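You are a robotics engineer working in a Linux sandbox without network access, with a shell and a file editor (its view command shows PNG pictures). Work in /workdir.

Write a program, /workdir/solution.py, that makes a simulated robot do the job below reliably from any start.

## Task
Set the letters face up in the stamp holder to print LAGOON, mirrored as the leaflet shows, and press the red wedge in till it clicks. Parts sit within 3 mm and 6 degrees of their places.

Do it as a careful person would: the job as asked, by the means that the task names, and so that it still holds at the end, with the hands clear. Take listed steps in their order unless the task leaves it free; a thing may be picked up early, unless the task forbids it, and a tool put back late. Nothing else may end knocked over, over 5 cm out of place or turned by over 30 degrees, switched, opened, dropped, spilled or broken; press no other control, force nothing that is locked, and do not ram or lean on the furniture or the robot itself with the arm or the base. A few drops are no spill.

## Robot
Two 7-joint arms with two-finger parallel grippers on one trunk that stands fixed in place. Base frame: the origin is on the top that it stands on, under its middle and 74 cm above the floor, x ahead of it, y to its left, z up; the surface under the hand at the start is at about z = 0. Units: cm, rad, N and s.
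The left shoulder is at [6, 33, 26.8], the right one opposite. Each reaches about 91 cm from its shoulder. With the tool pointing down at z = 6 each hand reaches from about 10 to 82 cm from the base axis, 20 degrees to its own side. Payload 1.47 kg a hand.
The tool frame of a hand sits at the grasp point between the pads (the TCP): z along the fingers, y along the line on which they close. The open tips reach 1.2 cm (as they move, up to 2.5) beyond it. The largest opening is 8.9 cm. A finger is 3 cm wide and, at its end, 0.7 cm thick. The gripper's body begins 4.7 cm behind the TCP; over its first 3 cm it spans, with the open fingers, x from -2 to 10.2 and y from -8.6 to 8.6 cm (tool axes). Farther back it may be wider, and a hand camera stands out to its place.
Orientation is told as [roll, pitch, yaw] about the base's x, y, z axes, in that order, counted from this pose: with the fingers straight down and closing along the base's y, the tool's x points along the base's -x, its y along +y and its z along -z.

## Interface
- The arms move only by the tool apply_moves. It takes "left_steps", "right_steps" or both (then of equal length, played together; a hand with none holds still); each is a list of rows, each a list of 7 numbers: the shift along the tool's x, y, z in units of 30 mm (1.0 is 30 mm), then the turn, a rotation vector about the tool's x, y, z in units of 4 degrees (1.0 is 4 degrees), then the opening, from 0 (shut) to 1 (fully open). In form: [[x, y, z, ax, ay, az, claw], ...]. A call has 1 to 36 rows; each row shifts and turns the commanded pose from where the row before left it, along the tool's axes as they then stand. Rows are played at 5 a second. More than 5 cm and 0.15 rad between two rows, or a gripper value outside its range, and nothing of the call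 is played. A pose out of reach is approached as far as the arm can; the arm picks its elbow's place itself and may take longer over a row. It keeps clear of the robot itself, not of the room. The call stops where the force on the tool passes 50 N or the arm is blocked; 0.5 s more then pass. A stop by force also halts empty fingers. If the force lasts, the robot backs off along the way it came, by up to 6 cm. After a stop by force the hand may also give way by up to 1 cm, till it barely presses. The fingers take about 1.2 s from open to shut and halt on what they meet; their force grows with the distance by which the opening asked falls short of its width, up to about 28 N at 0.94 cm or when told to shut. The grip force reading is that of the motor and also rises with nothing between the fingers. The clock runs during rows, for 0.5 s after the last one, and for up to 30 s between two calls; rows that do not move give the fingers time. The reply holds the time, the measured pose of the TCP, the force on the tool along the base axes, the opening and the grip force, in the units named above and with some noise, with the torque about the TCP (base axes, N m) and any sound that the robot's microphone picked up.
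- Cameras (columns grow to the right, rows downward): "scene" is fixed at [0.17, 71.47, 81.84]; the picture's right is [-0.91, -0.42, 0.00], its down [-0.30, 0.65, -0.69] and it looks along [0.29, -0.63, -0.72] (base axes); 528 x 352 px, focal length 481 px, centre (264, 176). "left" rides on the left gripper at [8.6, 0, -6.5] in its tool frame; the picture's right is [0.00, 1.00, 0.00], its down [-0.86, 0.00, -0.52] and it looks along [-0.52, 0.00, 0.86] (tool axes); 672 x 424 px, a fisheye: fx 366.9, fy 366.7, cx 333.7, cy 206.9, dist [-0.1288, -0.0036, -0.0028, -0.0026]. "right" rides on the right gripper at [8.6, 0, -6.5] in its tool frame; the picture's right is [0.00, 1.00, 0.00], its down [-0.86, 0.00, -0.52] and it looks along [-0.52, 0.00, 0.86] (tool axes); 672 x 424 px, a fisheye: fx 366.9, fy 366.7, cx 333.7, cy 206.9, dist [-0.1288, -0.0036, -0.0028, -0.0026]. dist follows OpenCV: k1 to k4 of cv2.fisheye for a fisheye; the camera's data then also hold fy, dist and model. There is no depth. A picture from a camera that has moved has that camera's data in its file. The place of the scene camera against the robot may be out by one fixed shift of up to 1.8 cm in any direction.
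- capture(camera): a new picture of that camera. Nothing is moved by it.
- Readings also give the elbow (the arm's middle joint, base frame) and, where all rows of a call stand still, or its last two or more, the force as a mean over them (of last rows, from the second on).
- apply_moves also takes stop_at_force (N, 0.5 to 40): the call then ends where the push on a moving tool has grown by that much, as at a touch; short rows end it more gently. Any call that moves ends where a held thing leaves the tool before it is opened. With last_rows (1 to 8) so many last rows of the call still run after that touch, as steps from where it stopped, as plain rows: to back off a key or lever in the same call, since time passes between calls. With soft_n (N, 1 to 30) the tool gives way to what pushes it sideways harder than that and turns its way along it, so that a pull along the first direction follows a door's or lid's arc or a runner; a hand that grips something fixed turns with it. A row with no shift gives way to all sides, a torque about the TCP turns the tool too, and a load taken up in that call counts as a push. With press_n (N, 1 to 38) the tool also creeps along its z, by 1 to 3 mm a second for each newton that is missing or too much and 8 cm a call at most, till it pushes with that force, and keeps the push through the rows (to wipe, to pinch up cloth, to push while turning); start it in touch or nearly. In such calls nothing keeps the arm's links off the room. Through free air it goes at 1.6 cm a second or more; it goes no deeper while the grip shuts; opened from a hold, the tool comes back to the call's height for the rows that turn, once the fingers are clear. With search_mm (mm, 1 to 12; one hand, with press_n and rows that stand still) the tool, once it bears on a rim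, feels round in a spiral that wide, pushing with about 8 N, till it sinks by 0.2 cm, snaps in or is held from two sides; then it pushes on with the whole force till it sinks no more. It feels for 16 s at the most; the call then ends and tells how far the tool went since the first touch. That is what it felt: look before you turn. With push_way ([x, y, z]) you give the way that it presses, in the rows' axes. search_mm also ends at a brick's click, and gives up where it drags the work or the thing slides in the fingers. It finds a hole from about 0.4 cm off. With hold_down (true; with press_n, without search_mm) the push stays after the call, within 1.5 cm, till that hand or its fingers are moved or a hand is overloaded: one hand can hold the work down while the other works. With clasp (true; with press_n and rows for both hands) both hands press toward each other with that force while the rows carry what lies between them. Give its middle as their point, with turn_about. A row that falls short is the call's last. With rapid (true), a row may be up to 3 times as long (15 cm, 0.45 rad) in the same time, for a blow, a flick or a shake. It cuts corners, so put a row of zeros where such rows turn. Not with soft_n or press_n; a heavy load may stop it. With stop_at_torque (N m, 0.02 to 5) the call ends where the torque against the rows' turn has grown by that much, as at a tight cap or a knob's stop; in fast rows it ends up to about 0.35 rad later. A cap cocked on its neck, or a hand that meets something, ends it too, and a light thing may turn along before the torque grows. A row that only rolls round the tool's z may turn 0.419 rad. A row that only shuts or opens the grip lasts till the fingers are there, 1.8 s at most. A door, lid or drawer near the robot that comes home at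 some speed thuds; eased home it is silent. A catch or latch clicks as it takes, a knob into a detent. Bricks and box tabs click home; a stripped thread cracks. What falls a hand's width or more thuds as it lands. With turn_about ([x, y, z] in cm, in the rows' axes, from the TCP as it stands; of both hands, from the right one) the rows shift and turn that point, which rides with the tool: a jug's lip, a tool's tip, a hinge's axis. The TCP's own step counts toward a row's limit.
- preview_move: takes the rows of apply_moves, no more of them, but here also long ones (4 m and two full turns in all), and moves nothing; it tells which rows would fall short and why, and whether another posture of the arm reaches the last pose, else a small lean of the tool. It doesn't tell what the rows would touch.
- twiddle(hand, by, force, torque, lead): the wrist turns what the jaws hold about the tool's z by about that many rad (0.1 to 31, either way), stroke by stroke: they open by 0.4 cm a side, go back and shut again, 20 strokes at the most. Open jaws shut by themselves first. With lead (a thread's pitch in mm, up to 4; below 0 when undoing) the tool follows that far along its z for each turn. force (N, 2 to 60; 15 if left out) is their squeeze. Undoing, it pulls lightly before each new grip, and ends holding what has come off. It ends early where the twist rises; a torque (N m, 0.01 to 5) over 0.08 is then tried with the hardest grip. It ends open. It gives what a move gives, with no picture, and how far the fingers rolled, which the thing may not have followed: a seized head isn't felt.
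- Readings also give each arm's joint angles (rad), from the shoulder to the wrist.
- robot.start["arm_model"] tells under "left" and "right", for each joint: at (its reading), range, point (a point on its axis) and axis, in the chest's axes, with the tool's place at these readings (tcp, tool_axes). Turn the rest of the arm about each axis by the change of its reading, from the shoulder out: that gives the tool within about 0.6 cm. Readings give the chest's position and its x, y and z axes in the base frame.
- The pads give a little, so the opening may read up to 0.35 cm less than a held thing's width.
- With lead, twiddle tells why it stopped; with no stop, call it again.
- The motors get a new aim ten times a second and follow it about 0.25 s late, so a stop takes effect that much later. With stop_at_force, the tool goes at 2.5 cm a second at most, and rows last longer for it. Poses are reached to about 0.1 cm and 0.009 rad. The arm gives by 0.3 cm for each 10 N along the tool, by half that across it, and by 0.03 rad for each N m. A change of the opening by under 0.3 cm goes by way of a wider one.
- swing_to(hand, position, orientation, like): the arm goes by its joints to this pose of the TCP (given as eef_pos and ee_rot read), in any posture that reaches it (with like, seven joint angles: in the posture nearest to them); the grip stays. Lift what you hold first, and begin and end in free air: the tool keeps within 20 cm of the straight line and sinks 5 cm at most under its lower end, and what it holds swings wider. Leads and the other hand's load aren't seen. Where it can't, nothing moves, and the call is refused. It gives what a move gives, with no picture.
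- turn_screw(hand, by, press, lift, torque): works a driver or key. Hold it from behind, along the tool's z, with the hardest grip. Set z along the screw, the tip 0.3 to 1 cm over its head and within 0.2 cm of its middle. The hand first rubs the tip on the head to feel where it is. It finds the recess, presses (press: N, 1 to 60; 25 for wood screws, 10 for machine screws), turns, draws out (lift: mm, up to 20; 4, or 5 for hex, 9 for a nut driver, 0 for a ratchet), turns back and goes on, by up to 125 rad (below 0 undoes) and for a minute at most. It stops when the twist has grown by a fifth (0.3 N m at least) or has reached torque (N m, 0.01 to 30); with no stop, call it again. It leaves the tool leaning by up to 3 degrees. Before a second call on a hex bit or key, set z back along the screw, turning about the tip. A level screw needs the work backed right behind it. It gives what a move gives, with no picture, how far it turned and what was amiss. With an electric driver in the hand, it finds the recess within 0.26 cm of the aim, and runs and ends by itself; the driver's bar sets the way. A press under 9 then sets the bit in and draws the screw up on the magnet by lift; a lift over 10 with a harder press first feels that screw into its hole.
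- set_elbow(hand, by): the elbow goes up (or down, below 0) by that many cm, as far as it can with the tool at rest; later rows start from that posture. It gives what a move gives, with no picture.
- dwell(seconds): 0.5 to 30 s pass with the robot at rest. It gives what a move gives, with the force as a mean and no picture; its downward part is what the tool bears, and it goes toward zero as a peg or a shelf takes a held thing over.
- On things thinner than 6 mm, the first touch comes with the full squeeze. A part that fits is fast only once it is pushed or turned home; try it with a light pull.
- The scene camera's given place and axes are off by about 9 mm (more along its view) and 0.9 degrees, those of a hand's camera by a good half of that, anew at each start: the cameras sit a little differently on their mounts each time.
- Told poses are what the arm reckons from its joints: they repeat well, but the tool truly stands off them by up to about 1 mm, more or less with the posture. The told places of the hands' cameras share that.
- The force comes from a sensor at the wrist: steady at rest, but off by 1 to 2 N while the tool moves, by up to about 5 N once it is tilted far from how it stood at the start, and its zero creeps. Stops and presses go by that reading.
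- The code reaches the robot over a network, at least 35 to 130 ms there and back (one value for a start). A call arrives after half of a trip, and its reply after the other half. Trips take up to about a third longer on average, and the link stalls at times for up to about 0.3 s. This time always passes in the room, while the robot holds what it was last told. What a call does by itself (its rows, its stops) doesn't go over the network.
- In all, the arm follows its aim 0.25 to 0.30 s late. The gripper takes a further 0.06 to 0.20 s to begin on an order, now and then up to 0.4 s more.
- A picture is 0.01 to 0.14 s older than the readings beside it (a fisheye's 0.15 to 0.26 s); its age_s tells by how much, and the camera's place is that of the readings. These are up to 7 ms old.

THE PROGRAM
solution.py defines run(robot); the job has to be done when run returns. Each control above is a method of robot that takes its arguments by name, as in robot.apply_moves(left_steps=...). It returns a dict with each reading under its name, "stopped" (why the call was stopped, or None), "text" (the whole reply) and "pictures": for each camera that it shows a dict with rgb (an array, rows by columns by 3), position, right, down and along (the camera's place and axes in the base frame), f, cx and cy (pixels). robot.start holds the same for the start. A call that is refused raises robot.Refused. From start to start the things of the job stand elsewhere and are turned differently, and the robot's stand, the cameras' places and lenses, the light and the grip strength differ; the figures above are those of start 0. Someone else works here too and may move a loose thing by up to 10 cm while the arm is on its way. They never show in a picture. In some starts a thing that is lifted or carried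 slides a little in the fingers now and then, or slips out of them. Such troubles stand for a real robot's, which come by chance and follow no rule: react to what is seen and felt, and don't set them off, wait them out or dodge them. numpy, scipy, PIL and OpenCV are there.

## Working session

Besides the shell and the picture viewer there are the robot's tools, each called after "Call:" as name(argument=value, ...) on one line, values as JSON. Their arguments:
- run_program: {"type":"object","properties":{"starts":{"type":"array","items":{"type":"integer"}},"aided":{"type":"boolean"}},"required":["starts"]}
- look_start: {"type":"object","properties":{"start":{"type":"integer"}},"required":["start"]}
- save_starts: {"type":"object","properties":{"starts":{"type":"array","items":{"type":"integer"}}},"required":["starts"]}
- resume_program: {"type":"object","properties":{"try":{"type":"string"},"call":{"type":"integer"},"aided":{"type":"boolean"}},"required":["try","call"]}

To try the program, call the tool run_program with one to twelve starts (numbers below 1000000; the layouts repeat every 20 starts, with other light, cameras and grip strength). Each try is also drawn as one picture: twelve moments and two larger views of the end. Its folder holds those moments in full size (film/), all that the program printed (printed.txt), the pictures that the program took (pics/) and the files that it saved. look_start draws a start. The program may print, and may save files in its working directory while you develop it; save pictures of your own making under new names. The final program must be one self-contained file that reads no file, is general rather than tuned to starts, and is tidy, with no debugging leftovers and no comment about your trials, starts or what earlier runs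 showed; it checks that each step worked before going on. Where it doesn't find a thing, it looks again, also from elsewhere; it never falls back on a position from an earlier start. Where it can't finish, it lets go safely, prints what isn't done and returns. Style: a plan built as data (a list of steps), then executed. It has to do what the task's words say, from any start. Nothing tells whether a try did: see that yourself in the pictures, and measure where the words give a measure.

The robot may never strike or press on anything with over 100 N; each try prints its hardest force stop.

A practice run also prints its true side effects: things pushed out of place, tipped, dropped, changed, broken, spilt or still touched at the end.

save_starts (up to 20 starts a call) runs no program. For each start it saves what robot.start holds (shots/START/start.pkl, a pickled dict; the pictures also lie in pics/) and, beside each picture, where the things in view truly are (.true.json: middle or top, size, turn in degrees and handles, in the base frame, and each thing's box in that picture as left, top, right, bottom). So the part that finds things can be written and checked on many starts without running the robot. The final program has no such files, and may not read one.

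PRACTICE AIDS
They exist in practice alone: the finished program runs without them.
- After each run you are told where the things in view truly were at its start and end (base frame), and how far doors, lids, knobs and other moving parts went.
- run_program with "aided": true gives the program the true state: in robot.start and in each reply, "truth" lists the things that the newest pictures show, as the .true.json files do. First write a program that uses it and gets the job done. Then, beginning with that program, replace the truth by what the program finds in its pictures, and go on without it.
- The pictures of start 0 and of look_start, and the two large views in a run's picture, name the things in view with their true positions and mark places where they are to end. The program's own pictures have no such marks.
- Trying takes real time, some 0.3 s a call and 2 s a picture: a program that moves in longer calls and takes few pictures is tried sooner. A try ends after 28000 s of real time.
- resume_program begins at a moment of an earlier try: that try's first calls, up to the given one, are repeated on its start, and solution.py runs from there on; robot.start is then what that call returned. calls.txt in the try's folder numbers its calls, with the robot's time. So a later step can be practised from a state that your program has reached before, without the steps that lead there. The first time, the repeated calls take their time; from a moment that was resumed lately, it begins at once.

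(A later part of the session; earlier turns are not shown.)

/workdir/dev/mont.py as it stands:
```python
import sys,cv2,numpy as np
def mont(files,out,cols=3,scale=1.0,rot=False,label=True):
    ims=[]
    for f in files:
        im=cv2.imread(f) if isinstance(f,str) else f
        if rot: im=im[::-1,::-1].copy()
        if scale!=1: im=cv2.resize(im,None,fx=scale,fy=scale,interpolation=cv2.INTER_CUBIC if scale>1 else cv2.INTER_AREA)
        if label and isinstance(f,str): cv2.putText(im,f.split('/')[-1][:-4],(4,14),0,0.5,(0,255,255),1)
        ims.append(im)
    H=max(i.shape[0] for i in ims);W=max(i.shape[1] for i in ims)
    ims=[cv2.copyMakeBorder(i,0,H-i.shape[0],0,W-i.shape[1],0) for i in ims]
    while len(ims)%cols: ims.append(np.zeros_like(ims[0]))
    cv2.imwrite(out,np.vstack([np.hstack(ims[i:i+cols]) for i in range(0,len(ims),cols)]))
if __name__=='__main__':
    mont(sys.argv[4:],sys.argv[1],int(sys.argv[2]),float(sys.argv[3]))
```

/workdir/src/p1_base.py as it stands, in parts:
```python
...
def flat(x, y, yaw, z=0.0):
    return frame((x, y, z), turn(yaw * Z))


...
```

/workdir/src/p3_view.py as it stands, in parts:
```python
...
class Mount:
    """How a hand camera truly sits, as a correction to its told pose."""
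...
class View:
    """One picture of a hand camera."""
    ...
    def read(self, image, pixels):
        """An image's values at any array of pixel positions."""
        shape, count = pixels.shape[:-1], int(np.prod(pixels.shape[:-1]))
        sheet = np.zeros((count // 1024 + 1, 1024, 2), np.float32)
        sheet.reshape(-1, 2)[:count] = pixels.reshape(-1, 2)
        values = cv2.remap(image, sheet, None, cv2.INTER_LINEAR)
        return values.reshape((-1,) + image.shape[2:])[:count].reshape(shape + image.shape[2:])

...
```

Call:
run_program(starts=[1,3,5,6,7,8,11,13,14,17,18,19], aided=true)

```text
start 1: the program ran to its end; ended at 91 s after 85 calls; force stops 0; side effects: none; picture: runs/010_start1/film.png
truly, at the start (base frame, cm): letter l block middle [42.3, -10.9, 2.4], turned 127.0 degrees; letter a block middle [21.2, -21.1, 2.4], turned -149.0 degrees; letter g block middle [43.7, 8.0, 2.4], turned 123.0 degrees; letter o block middle [42.1, -18.3, 2.4], turned 89.0 degrees; letter o block middle [15.6, 22.6, 1.4], turned 71.0 degrees; letter n block middle [16.2, -3.0, 1.2], turned 29.0 degrees; red locking wedge middle [35.1, -20.3, 2.3], turned -146.0 degrees; letter stamp leaflet middle [58.6, 4.7, 13.3], turned -90.0 degrees; letter e block middle [34.3, 24.0, 2.4], turned -90.0 degrees; letter m block middle [24.3, 15.5, 2.4], turned -90.0 degrees; stamp holder middle [31.8, -2.0, 2.6], turned -90.0 degrees; stamp project board middle [31.8, -2.0, 1.0], turned -90.0 degrees; letter c block middle [28.8, -27.0, 2.4], turned -90.0 degrees
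truly, at the end (base frame, cm): letter l block middle [42.3, -10.9, 2.4], turned 127.0 degrees; letter a block middle [23.6, -25.7, 2.4], turned -140.0 degrees; letter g block middle [43.7, 8.0, 2.4], turned 123.0 degrees; letter o block middle [42.1, -18.3, 2.4], turned 89.0 degrees; letter o block middle [15.6, 22.6, 1.4], turned 71.0 degrees; letter n block middle [16.2, -3.0, 1.2], turned 29.0 degrees; red locking wedge middle [35.1, -20.3, 2.3], turned -146.0 degrees; letter c block middle [28.8, -27.0, 2.4], turned -90.0 degrees; stamp holder middle [31.8, -2.0, 2.6], turned -90.0 degrees; stamp project board middle [31.8, -2.0, 1.0], turned -90.0 degrees; letter stamp leaflet middle [58.6, 4.7, 13.3], turned -90.0 degrees; letter m block middle [24.3, 15.5, 2.4], turned -90.0 degrees
True
park True [-1.094 -0.628 -0.045  2.306 -0.021  1.464 -1.651]
over True [ 0.574 -0.267 -0.009  1.803  0.187  1.895 -2.538]
cpu 4.090539874

start 3: the program ran to its end; ended at 101 s after 79 calls; force stops 0; side effects: none; picture: runs/010_start3/film.png
truly, at the start (base frame, cm): letter l block middle [28.0, -8.8, 2.4], turned 175.0 degrees; letter a block middle [20.9, -15.2, 2.4], turned -1.0 degrees; letter g block middle [19.1, 0.6, 2.4], turned -82.0 degrees; letter o block middle [42.7, -23.3, 2.4], turned 154.0 degrees; letter o block middle [46.8, -15.1, 1.6], turned -90.0 degrees; letter n block middle [19.8, -26.4, 2.4], turned 130.0 degrees; red locking wedge middle [43.6, 6.2, 2.3], turned -161.0 degrees; letter e block middle [34.3, 4.0, 2.4], turned -90.0 degrees; letter stamp leaflet middle [57.8, -22.0, 13.3], turned -90.0 degrees; stamp holder middle [31.8, -22.0, 2.6], turned -90.0 degrees; stamp project board middle [31.8, -22.0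, 1.0], turned -90.0 degrees; letter m block middle [24.3, -4.5, 2.4], turned -90.0 degrees; letter c block middle [28.8, -47.0, 2.4], turned -90.0 degrees
truly, at the end (base frame, cm): letter l block middle [28.0, -8.8, 2.4], turned 175.0 degrees; letter a block middle [20.9, -15.2, 2.4], turned -1.0 degrees; letter g block middle [19.1, 0.6, 2.4], turned -82.0 degrees; letter o block middle [42.7, -23.3, 2.4], turned 154.0 degrees; letter o block middle [46.8, -15.1, 1.6], turned -90.0 degrees; letter n block middle [19.8, -26.4, 2.4], turned 130.0 degrees; red locking wedge middle [43.6, 6.2, 2.3], turned -161.0 degrees; letter e block middle [34.3, 4.0, 2.4], turned -90.0 degrees; letter m block middle [24.3, -4.5, 2.4], turned -90.0 degrees; stamp holder middle [31.8, -22.0, 2.6], turned -90.0 degrees; stamp project board middle [31.8, -22.0, 1.0], turned -90.0 degrees; letter stamp leaflet middle [57.8, -22.0, 13.3], turned -90.0 degrees; folded teal t-shirt middle [44.5, 70.5, 3.1], turned -89.0 degrees; folded teal t-shirt middle [44.8, 71.0, 1.0], turned -91.0 degrees
True
True
park True [-1.094 -0.628 -0.042  2.306 -0.024  1.463 -1.648]
over True [ 0.562 -0.264  0.     1.801  0.195  1.897 -2.543]
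cpu 3.344418751

start 5: the program ran to its end; ended at 93 s after 77 calls; force stops 0; side effects: none; picture: runs/010_start5/film.png
truly, at the start (base frame, cm): letter l block middle [20.8, 16.8, 0.9], turned -96.0 degrees; letter a block middle [51.7, -39.3, 1.2], turned -102.0 degrees; letter g block middle [24.6, -17.9, 2.4], turned -178.0 degrees; letter o block middle [37.1, -28.8, 2.4], turned 50.0 degrees; letter o block middle [46.3, -9.5, 2.4], turned 85.0 degrees; letter n block middle [47.4, -31.4, 2.4], turned -44.0 degrees; red locking wedge middle [46.9, -0.5, 2.3], turned -2.0 degrees; stamp holder middle [36.8, -12.0, 2.6], turned -90.0 degrees; stamp project board middle [36.8, -12.0, 1.0], turned -90.0 degrees; letter stamp leaflet middle [62.6, -13.3, 13.3], turned -88.0 degrees; letter e block middle [39.3, 14.0, 2.4], turned -90.0 degrees; letter m block middle [29.3, 5.5, 2.4], turned -90.0 degrees; letter c block middle [33.8, -37.0, 2.4], turned -90.0 degrees
truly, at the end (base frame, cm): letter l block middle [20.8, 16.8, 0.9], turned -96.0 degrees; letter a block middle [51.7, -39.3, 1.2], turned -102.0 degrees; letter g block middle [24.6, -17.9, 2.4], turned -178.0 degrees; letter o block middle [30.7, -27.4, 2.4], turned 49.0 degrees; letter o block middle [46.3, -9.5, 2.4], turned 85.0 degrees; letter n block middle [47.4, -31.4, 2.4], turned -44.0 degrees; red locking wedge middle [46.9, -0.5, 2.3], turned -2.0 degrees; letter c block middle [33.8, -37.0, 2.4], turned -90.0 degrees; stamp holder middle [36.8, -12.0, 2.6], turned -90.0 degrees; stamp project board middle [36.8, -12.0, 1.0], turned -90.0 degrees; letter stamp leaflet middle [62.6, -13.3, 13.3], turned -88.0 degrees
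True
True
park True [-1.091 -0.628 -0.044  2.304 -0.028  1.466 -1.646]
over True [ 0.559 -0.265  0.007  1.801  0.19   1.897 -2.543]
cpu 3.157125922

start 6: the program ran to its end; ended at 129 s after 90 calls; force stops 0; side effects: none; picture: runs/010_start6/film.png
truly, at the start (base frame, cm): letter l block middle [25.4, -3.4, 2.4], turned -160.0 degrees; letter a block middle [32.3, -45.7, 1.1], turned -1.0 degrees; letter g block middle [22.6, -19.1, 2.4], turned 6.0 degrees; letter o block middle [17.1, -31.1, 1.7], turned 76.0 degrees; letter o block middle [29.6, 2.7, 2.4], turned -37.0 degrees; letter n block middle [31.3, -27.7, 2.4], turned -170.0 degrees; red locking wedge middle [38.0, -18.2, 2.3], turned 89.0 degrees; letter stamp leaflet middle [56.4, -7.6, 13.3], turned -90.0 degrees; letter e block middle [34.3, 14.0, 2.4], turned -90.0 degrees; stamp holder middle [31.8, -12.0, 2.6], turned -90.0 degrees; stamp project board middle [31.8, -12.0, 1.0], turned -90.0 degrees; letter m block middle [24.3, 5.5, 2.4], turned -90.0 degrees; letter c block middle [28.8, -37.0, 2.4], turned -90.0 degrees
truly, at the end (base frame, cm): letter l block middle [25.4, -3.4, 2.4], turned -160.0 degrees; letter a block middle [32.3, -45.7, 1.1], turned -1.0 degrees; letter g block middle [22.6, -19.1, 2.4], turned 6.0 degrees; letter o block middle [17.1, -31.1, 1.7], turned 76.0 degrees; letter o block middle [29.6, 2.7, 2.4], turned -37.0 degrees; letter n block middle [31.3, -27.7, 2.4], turned -170.0 degrees; red locking wedge middle [38.0, -18.2, 2.3], turned 89.0 degrees; letter c block middle [28.8, -37.0, 2.4], turned -90.0 degrees; stamp holder middle [31.8, -12.0, 2.6], turned -90.0 degrees; stamp project board middle [31.8, -12.0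, 1.0], turned -90.0 degrees; folded teal t-shirt middle [44.5, 80.5, 3.1], turned -89.0 degrees; letter stamp leaflet middle [56.4, -7.6, 13.3], turned -90.0 degrees
True
True
park True [-1.089 -0.628 -0.045  2.304 -0.026  1.466 -1.651]
over True [ 0.517 -0.265  0.04   1.801  0.199  1.901 -2.553]
cpu 5.117233304

start 7: the program ran to its end; ended at 110 s after 88 calls; force stops 0; side effects: none; picture: runs/010_start7/film.png
truly, at the start (base frame, cm): letter l block middle [33.6, 0.4, 2.4], turned -54.0 degrees; letter a block middle [29.4, -31.9, 2.4], turned -120.0 degrees; letter g block middle [37.1, 22.3, 1.4], turned -22.0 degrees; letter o block middle [48.2, -22.7, 2.4], turned -175.0 degrees; letter o block middle [45.3, 13.2, 2.4], turned -121.0 degrees; letter n block middle [29.6, -26.1, 2.4], turned -49.0 degrees; red locking wedge middle [52.3, -16.7, 0.7], turned 175.0 degrees; stamp holder middle [36.8, -12.0, 2.6], turned -90.0 degrees; letter e block middle [39.3, 14.0, 2.4], turned -90.0 degrees; letter stamp leaflet middle [63.5, -8.8, 13.3], turned -90.0 degrees; stamp project board middle [36.8, -12.0, 1.0], turned -90.0 degrees; letter m block middle [29.3, 5.5, 2.4], turned -90.0 degrees; letter c block middle [33.8, -37.0, 2.4], turned -90.0 degrees
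truly, at the end (base frame, cm): letter l block middle [33.6, 0.4, 2.4], turned -54.0 degrees; letter a block middle [29.4, -31.9, 2.4], turned -120.0 degrees; letter g block middle [37.1, 22.3, 1.4], turned -22.0 degrees; letter o block middle [48.2, -22.7, 2.4], turned -175.0 degrees; letter o block middle [45.3, 13.2, 2.4], turned -121.0 degrees; letter n block middle [29.6, -26.1, 2.4], turned -49.0 degrees; red locking wedge middle [52.3, -16.7, 0.7], turned 175.0 degrees; letter c block middle [33.8, -37.0, 2.4], turned -90.0 degrees; stamp holder middle [36.8, -12.0, 2.6], turned -90.0 degrees; stamp project board middle [36.8, -12.0, 1.0], turned -90.0 degrees; letter stamp leaflet middle [63.5, -8.8, 13.3], turned -90.0 degrees; letter m block middle [29.3, 5.5, 2.4], turned -90.0 degrees
True
True
park True [-1.093 -0.628 -0.044  2.306 -0.026  1.463 -1.646]
over True [ 0.572 -0.269 -0.007  1.806  0.19   1.894 -2.541]
cpu 3.873166964

start 8: the program ran to its end; ended at 119 s after 98 calls; force stops 0; side effects: none; picture: runs/010_start8/film.png
truly, at the start (base frame, cm): letter l block middle [41.3, 6.2, 2.4], turned -56.0 degrees; letter a block middle [39.1, -21.4, 2.4], turned -113.0 degrees; letter g block middle [15.2, 12.2, 1.4], turned 72.0 degrees; letter o block middle [40.5, -39.4, 2.4], turned 60.0 degrees; letter o block middle [46.7, -5.0, 1.4], turned -80.0 degrees; letter n block middle [43.1, -14.6, 2.4], turned -20.0 degrees; red locking wedge middle [38.5, -45.7, 1.1], turned -22.0 degrees; letter stamp leaflet middle [57.8, -12.0, 13.3], turned -90.0 degrees; letter e block middle [34.3, 14.0, 2.4], turned -90.0 degrees; letter m block middle [24.3, 5.5, 2.4], turned -90.0 degrees; stamp holder middle [31.8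, -12.0, 2.6], turned -90.0 degrees; stamp project board middle [31.8, -12.0, 1.0], turned -90.0 degrees; letter c block middle [28.8, -37.0, 2.4], turned -90.0 degrees
truly, at the end (base frame, cm): letter l block middle [41.3, 6.2, 2.4], turned -56.0 degrees; letter a block middle [39.1, -21.4, 2.4], turned -113.0 degrees; letter g block middle [15.2, 12.2, 1.4], turned 72.0 degrees; letter o block middle [40.5, -39.4, 2.4], turned 60.0 degrees; letter o block middle [46.7, -5.0, 1.4], turned -80.0 degrees; letter n block middle [43.1, -14.6, 2.4], turned -20.0 degrees; red locking wedge middle [38.5, -45.7, 1.1], turned -22.0 degrees; letter c block middle [28.8, -37.0, 2.4], turned -90.0 degrees; stamp holder middle [31.8, -12.0, 2.6], turned -90.0 degrees; stamp project board middle [31.8, -12.0, 1.0], turned -90.0 degrees; letter stamp leaflet middle [57.8, -12.0, 13.3], turned -90.0 degrees; letter m block middle [24.3, 5.5, 2.4], turned -90.0 degrees; folded teal t-shirt middle [44.5, 80.5, 3.1], turned -89.0 degrees
True
park True [-1.094 -0.628 -0.044  2.304 -0.024  1.464 -1.651]
over True [ 0.569 -0.267 -0.005  1.805  0.194  1.895 -2.539]
cpu 4.199831047

start 11: the program ran to its end; ended at 116 s after 88 calls; force stops 0; side effects: none; picture: runs/010_start11/film.png
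truly, at the start (base frame, cm): letter l block middle [21.4, 4.1, 2.4], turned -3.0 degrees; letter a block middle [16.1, -4.7, 1.2], turned 51.0 degrees; letter g block middle [39.6, 6.0, 2.4], turned 169.0 degrees; letter o block middle [38.0, -56.9, 1.3], turned 124.0 degrees; letter o block middle [19.0, -23.1, 2.4], turned -171.0 degrees; letter n block middle [33.0, -56.9, 1.0], turned 78.0 degrees; red locking wedge middle [20.2, -17.2, 2.3], turned 49.0 degrees; letter e block middle [34.3, 4.0, 2.4], turned -90.0 degrees; letter stamp leaflet middle [57.0, -18.8, 13.3], turned -92.0 degrees; letter m block middle [24.3, -4.5, 2.4], turned -90.0 degrees; stamp holder middle [31.8, -22.0, 2.6], turned -90.0 degrees; stamp project board middle [31.8, -22.0, 1.0], turned -90.0 degrees; letter c block middle [28.8, -47.0, 2.4], turned -90.0 degrees
truly, at the end (base frame, cm): letter l block middle [21.4, 4.1, 2.4], turned -3.0 degrees; letter a block middle [16.1, -4.7, 1.2], turned 51.0 degrees; letter g block middle [39.6, 6.0, 2.4], turned 169.0 degrees; letter o block middle [38.0, -56.9, 1.3], turned 124.0 degrees; letter o block middle [19.0, -23.1, 2.4], turned -171.0 degrees; letter n block middle [33.0, -56.9, 1.0], turned 78.0 degrees; red locking wedge middle [20.2, -17.2, 2.3], turned 49.0 degrees; letter e block middle [34.3, 4.0, 2.4], turned -90.0 degrees; letter m block middle [24.3, -4.5, 2.4], turned -90.0 degrees; stamp holder middle [31.8, -22.0, 2.6], turned -90.0 degrees; stamp project board middle [31.8, -22.0, 1.0], turned -90.0 degrees; letter stamp leaflet middle [57.0, -18.8, 13.3], turned -92.0 degrees; folded teal t-shirt middle [44.5, 70.5, 3.1], turned -89.0 degrees; folded teal t-shirt middle [44.8, 71.0, 1.0], turned -91.0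 degrees
True
True
park True [-1.093 -0.627 -0.044  2.304 -0.024  1.466 -1.648]
over True [ 0.557 -0.265  0.003  1.803  0.197  1.897 -2.545]
cpu 3.6113736550000004

start 13: the program ran to its end; ended at 92 s after 73 calls; force stops 0; side effects: none; picture: runs/010_start13/film.png
truly, at the start (base frame, cm): letter l block middle [38.8, 5.3, 2.4], turned -7.0 degrees; letter a block middle [47.3, -37.2, 2.4], turned -170.0 degrees; letter g block middle [39.8, 23.6, 2.4], turned -43.0 degrees; letter o block middle [35.4, -20.9, 2.4], turned -177.0 degrees; letter o block middle [48.4, 1.3, 2.4], turned 97.0 degrees; letter n block middle [40.5, -34.9, 2.4], turned 180.0 degrees; red locking wedge middle [21.9, -26.4, 0.7], turned -157.0 degrees; letter c block middle [33.8, -32.0, 2.4], turned -90.0 degrees; stamp holder middle [36.8, -7.0, 2.6], turned -90.0 degrees; letter stamp leaflet middle [61.6, -6.6, 13.3], turned -89.0 degrees; letter e block middle [39.3, 19.0, 2.4], turned -90.0 degrees; letter m block middle [29.3, 10.5, 2.4], turned -90.0 degrees; stamp project board middle [36.8, -7.0, 1.0], turned -90.0 degrees
truly, at the end (base frame, cm): letter l block middle [38.8, 5.3, 2.4], turned -7.0 degrees; letter a block middle [47.3, -37.2, 2.4], turned -170.0 degrees; letter g block middle [39.8, 23.6, 2.4], turned -43.0 degrees; letter o block middle [35.4, -20.9, 2.4], turned -177.0 degrees; letter o block middle [48.4, 1.3, 2.4], turned 97.0 degrees; letter n block middle [40.5, -34.9, 2.4], turned 180.0 degrees; red locking wedge middle [21.9, -26.4, 0.7], turned -157.0 degrees; letter m block middle [29.3, 10.5, 2.4], turned -90.0 degrees; letter e block middle [39.3, 19.0, 2.4], turned -90.0 degrees; stamp holder middle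 [36.8, -7.0, 2.6], turned -90.0 degrees; stamp project board middle [36.8, -7.0, 1.0], turned -90.0 degrees; letter stamp leaflet middle [61.6, -6.6, 13.3], turned -89.0 degrees; letter c block middle [33.8, -32.0, 2.4], turned -90.0 degrees
True
park True [-1.091 -0.628 -0.045  2.306 -0.026  1.463 -1.648]
over True [ 0.564 -0.267  0.     1.805  0.192  1.894 -2.545]
cpu 3.0157052760000003

start 14: the program ran to its end; ended at 100 s after 81 calls; force stops 0; side effects: none; picture: runs/010_start14/film.png
truly, at the start (base frame, cm): letter l block middle [16.4, -5.8, 2.4], turned 105.0 degrees; letter a block middle [41.5, -40.1, 1.1], turned 17.0 degrees; letter g block middle [31.2, 5.8, 2.4], turned 45.0 degrees; letter o block middle [31.0, -18.8, 2.4], turned -99.0 degrees; letter o block middle [32.6, -7.4, 2.4], turned -143.0 degrees; letter n block middle [38.9, 1.5, 2.4], turned 177.0 degrees; red locking wedge middle [20.6, -1.5, 2.3], turned -59.0 degrees; letter stamp leaflet middle [52.3, -6.6, 13.3], turned -91.0 degrees; letter e block middle [29.3, 19.0, 2.4], turned -90.0 degrees; stamp holder middle [26.8, -7.0, 2.6], turned -90.0 degrees; letter c block middle [23.8, -32.0, 2.4], turned -90.0 degrees; stamp project board middle [26.8, -7.0, 1.0], turned -90.0 degrees; letter m block middle [19.3, 10.5, 2.4], turned -90.0 degrees
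truly, at the end (base frame, cm): letter l block middle [16.4, -5.8, 2.4], turned 105.0 degrees; letter a block middle [41.5, -40.1, 1.1], turned 17.0 degrees; letter g block middle [31.2, 5.8, 2.4], turned 45.0 degrees; letter o block middle [31.0, -18.8, 2.4], turned -99.0 degrees; letter o block middle [32.6, -7.4, 2.4], turned -143.0 degrees; letter n block middle [38.9, 1.5, 2.4], turned 177.0 degrees; red locking wedge middle [20.6, -1.5, 2.3], turned -59.0 degrees; letter e block middle [29.3, 19.0, 2.4], turned -90.0 degrees; letter m block middle [19.3, 10.5, 2.4], turned -90.0 degrees; stamp holder middle [26.8, -7.0, 2.6], turned -90.0 degrees; stamp project board middle [26.8, -7.0, 1.0], turned -90.0 degrees; letter stamp leaflet middle [52.3, -6.6, 13.3], turned -91.0 degrees; folded teal t-shirt middle [39.5, 85.5, 3.1], turned -89.0 degrees
True
park True [-1.091 -0.632 -0.045  2.307 -0.026  1.464 -1.648]
over True [ 5.670e-01 -2.640e-01 -2.000e-03  1.803e+00  1.920e-01  1.897e+00
 -2.546e+00]
cpu 3.399429102

start 17: the program ran to its end; ended at 93 s after 78 calls; force stops 0; side effects: none; picture: runs/010_start17/film.png
truly, at the start (base frame, cm): letter l block middle [14.6, -12.5, 2.4], turned -165.0 degrees; letter a block middle [37.2, -5.7, 2.4], turned -134.0 degrees; letter g block middle [35.1, -34.6, 2.4], turned 81.0 degrees; letter o block middle [38.3, -12.3, 2.4], turned 10.0 degrees; letter o block middle [29.6, 13.7, 2.4], turned -144.0 degrees; letter n block middle [14.8, -6.5, 2.4], turned 131.0 degrees; red locking wedge middle [10.9, 5.7, 0.7], turned -1.0 degrees; letter stamp leaflet middle [51.9, -13.3, 13.3], turned -92.0 degrees; letter e block middle [29.3, 9.0, 2.4], turned -90.0 degrees; letter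 c block middle [23.8, -42.0, 2.4], turned -90.0 degrees; stamp holder middle [26.8, -17.0, 2.6], turned -90.0 degrees; stamp project board middle [26.8, -17.0, 1.0], turned -90.0 degrees; letter m block middle [19.3, 0.5, 2.4], turned -90.0 degrees
truly, at the end (base frame, cm): letter l block middle [14.6, -12.5, 2.4], turned -165.0 degrees; letter a block middle [36.7, 2.7, 2.4], turned -131.0 degrees; letter g block middle [35.1, -34.6, 2.4], turned 81.0 degrees; letter o block middle [38.3, -12.3, 2.4], turned 10.0 degrees; letter o block middle [29.6, 13.7, 2.4], turned -144.0 degrees; letter n block middle [14.8, -6.5, 2.4], turned 131.0 degrees; red locking wedge middle [10.9, 5.7, 0.7], turned -1.0 degrees; letter m block middle [19.3, 0.5, 2.4], turned -90.0 degrees; letter e block middle [29.3, 9.0, 2.4], turned -90.0 degrees; stamp holder middle [26.8, -17.0, 2.6], turned -90.0 degrees; stamp project board middle [26.8, -17.0, 1.0], turned -90.0 degrees; letter stamp leaflet middle [51.9, -13.3, 13.3], turned -92.0 degrees; folded teal t-shirt middle [39.8, 76.0, 1.0], turned -91.0 degrees; letter c block middle [23.8, -42.0, 2.4], turned -90.0 degrees
True
True
park True [-1.091 -0.628 -0.04   2.304 -0.028  1.464 -1.641]
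over True [ 5.650e-01 -2.620e-01 -2.000e-03  1.799e+00  1.940e-01  1.899e+00
 -2.541e+00]
cpu 3.134223412

start 18: the program ran to its end; ended at 106 s after 81 calls; force stops 0; side effects: none; picture: runs/010_start18/film.png
truly, at the start (base frame, cm): letter l block middle [21.9, 7.6, 1.2], turned -152.0 degrees; letter a block middle [26.9, -0.5, 2.4], turned 149.0 degrees; letter g block middle [40.0, 25.1, 2.0], turned 35.0 degrees; letter o block middle [39.1, -23.5, 2.4], turned -10.0 degrees; letter o block middle [42.4, 7.4, 2.4], turned -22.0 degrees; letter n block middle [21.4, -14.2, 1.0], turned 65.0 degrees; red locking wedge middle [47.0, -14.7, 2.3], turned -21.0 degrees; letter e block middle [39.3, 19.0, 2.4], turned -90.0 degrees; stamp holder middle [36.8, -7.0, 2.6], turned -90.0 degrees; stamp project board middle [36.8, -7.0, 1.0], turned -90.0 degrees; letter m block middle [29.3, 10.5, 2.4], turned -90.0 degrees; letter stamp leaflet middle [62.8, -7.0, 13.3], turned -90.0 degrees; letter c block middle [33.8, -32.0, 2.4], turned -90.0 degrees
truly, at the end (base frame, cm): letter l block middle [21.9, 7.6, 1.2], turned -152.0 degrees; letter a block middle [26.9, -0.5, 2.4], turned 149.0 degrees; letter g block middle [40.0, 25.1, 2.0], turned 35.0 degrees; letter o block middle [39.1, -23.5, 2.4], turned -10.0 degrees; letter o block middle [42.4, 7.4, 2.4], turned -22.0 degrees; letter n block middle [21.4, -14.2, 1.0], turned 65.0 degrees; red locking wedge middle [47.0, -14.7, 2.3], turned -21.0 degrees; letter m block middle [29.3, 10.5, 2.4], turned -90.0 degrees; letter e block middle [39.3, 19.0, 2.4], turned -90.0 degrees; stamp holder middle [36.8, -7.0, 2.6], turned -90.0 degrees; stamp project board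 middle [36.8, -7.0, 1.0], turned -90.0 degrees; letter stamp leaflet middle [62.8, -7.0, 13.3], turned -90.0 degrees; letter c block middle [33.8, -32.0, 2.4], turned -90.0 degrees
True
True
park True [-1.096 -0.628 -0.044  2.306 -0.023  1.464 -1.649]
over True [ 0.576 -0.269 -0.009  1.806  0.19   1.892 -2.539]
cpu 3.441586962

start 19: the program ran to its end; ended at 100 s after 72 calls; force stops 0; side effects: none; picture: runs/010_start19/film.png
truly, at the start (base frame, cm): letter l block middle [41.1, 3.6, 2.4], turned -132.0 degrees; letter a block middle [23.7, -19.8, 2.4], turned -36.0 degrees; letter g block middle [44.0, -28.8, 2.4], turned 44.0 degrees; letter o block middle [46.6, -12.6, 1.4], turned -102.0 degrees; letter o block middle [44.4, 8.5, 2.4], turned 162.0 degrees; letter n block middle [26.1, -32.4, 2.4], turned -66.0 degrees; red locking wedge middle [33.5, -44.6, 1.1], turned 89.0 degrees; letter c block middle [28.8, -37.0, 2.4], turned -90.0 degrees; letter stamp leaflet middle [57.8, -12.0, 13.3], turned -90.0 degrees; letter e block middle [34.3, 14.0, 2.4], turned -90.0 degrees; stamp holder middle [31.8, -12.0, 2.6], turned -90.0 degrees; stamp project board middle [31.8, -12.0, 1.0], turned -90.0 degrees; letter m block middle [24.3, 5.5, 2.4], turned -90.0 degrees
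truly, at the end (base frame, cm): letter l block middle [41.1, 3.6, 2.4], turned -132.0 degrees; letter a block middle [23.7, -19.8, 2.4], turned -36.0 degrees; letter g block middle [44.0, -28.8, 2.4], turned 44.0 degrees; letter o block middle [46.6, -12.6, 1.4], turned -102.0 degrees; letter o block middle [44.4, 8.5, 2.4], turned 162.0 degrees; letter n block middle [26.1, -32.4, 2.4], turned -66.0 degrees; red locking wedge middle [33.5, -44.6, 1.1], turned 89.0 degrees; letter e block middle [34.3, 14.0, 2.4], turned -90.0 degrees; letter m block middle [24.3, 5.5, 2.4], turned -90.0 degrees; stamp holder middle [31.8, -12.0, 2.6], turned -90.0 degrees; stamp project board middle [31.8, -12.0, 1.0], turned -90.0 degrees; letter stamp leaflet middle [57.8, -12.0, 13.3], turned -90.0 degrees; folded teal t-shirt middle [44.5, 80.5, 3.1], turned -89.0 degrees
True
park True [-1.089 -0.627 -0.045  2.304 -0.024  1.463 -1.651]
over True [ 0.541 -0.267  0.017  1.805  0.197  1.895 -2.546]
cpu 2.89721962
```

```bash
cd /workdir && cat > dev/load.py <<'E'
import sys,pickle,glob,types,os,time
import numpy as np, cv2
sys.path.insert(0,'/workdir/dev')
from mont import mont
S=types.ModuleType('S'); sys.modules['S']=S
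for f in sorted(glob.glob('/workdir/src/p*.py')):
    exec(compile(open(f).read(),f,'exec'),S.__dict__)
np.set_printoptions(precision=3,suppress=True,linewidth=200)
RUNS={int(p.split('start')[1].split('/')[0]):p for p in sorted(glob.glob('/workdir/runs/01[0-2]_start*/data.pkl'))}
def view_of(v,cam,mount):
    T=v['told']; pic=dict(rgb=v['rgb'],position=T[:3,3],right=T[:3,0],down=T[:3,1],along=T[:3,2],**cam)
    w=S.View(pic,mount,v['tool'],v['gap']); w.tag=v['tag']; w.truth=v.get('truth'); w.q=v.get('q'); return w
def load(n,tags=None,mount=None):
    d=pickle.load(open(RUNS[n],'rb')); mount=mount or S.Mount()
    return [view_of(v,d['cam'],mount) for v in d['views'] if tags is None or v['tag'].startswith(tags)],d['truth'],mount
def bgr(im): return np.clip(im,0,255).astype(np.uint8)[...,::-1].copy()
def th(T,name): return [t for t in T if name in t['name']]
def pose_of(t): return S.flat(*t['centre'][:2],np.radians(t['yaw']))
E
python3 - <<'E'
import sys; sys.path.insert(0,'dev')
from load import *
ims=[]
for n in RUNS:
    vs,T,m=load(n,'over'); im=bgr(vs[0].rgb); cv2.putText(im,str(n),(5,25),0,1,(0,255,255),2); ims.append(im)
mont(ims,'m.png',3,0.95)
E
```

```text
(no output)
```

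View /workdir/m.png

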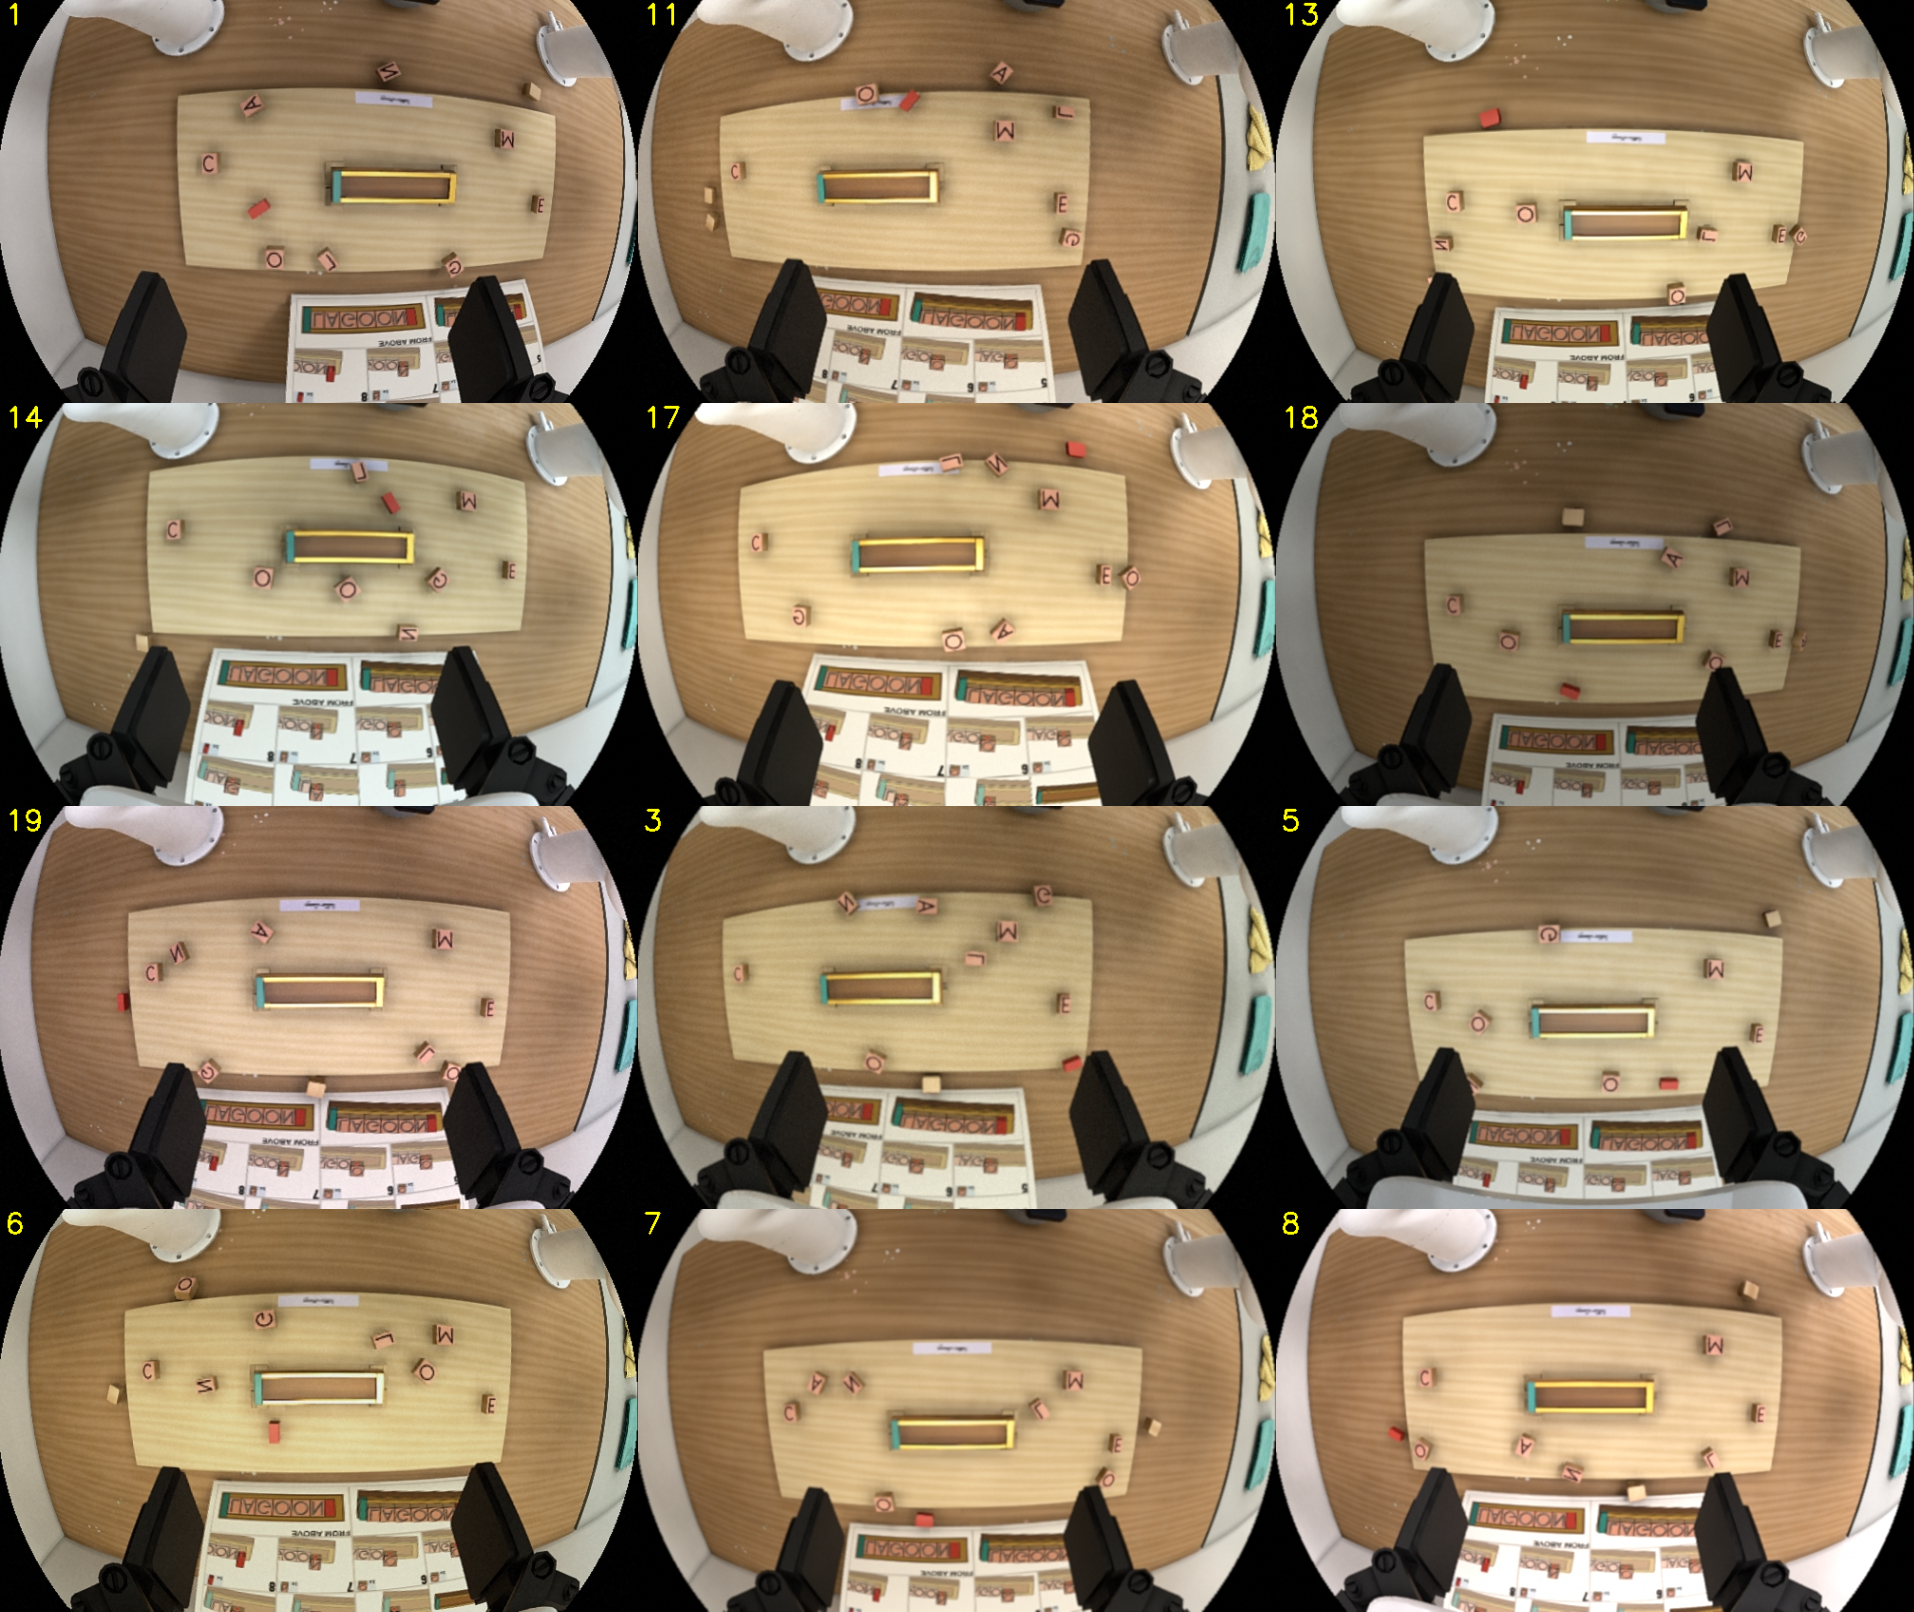

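```bash
cd /workdir && python3 - <<'E'
import sys; sys.path.insert(0,'dev')
from load import *
ims=[]
for n in (5,6,18):
    vs,T,m=load(n,'cal')
    for v in vs: ims.append(bgr(v.rgb))
    print(n,[ (round(np.degrees(np.arctan2(-v.tool[0,1],v.tool[1,1]))),round(np.degrees(np.arcsin(v.tool[2,0])))) for v in vs])
mont(ims,'m.png',3,1)
E
```

```text
5 [(0, 15), (-90, 0), (90, 0), (180, 30), (-180, 0)]
6 [(0, 15), (-90, 0), (90, 0), (-180, 30), (-180, 0)]
18 [(0, 15), (-90, 0), (90, 0), (180, 30), (180, 0)]
```

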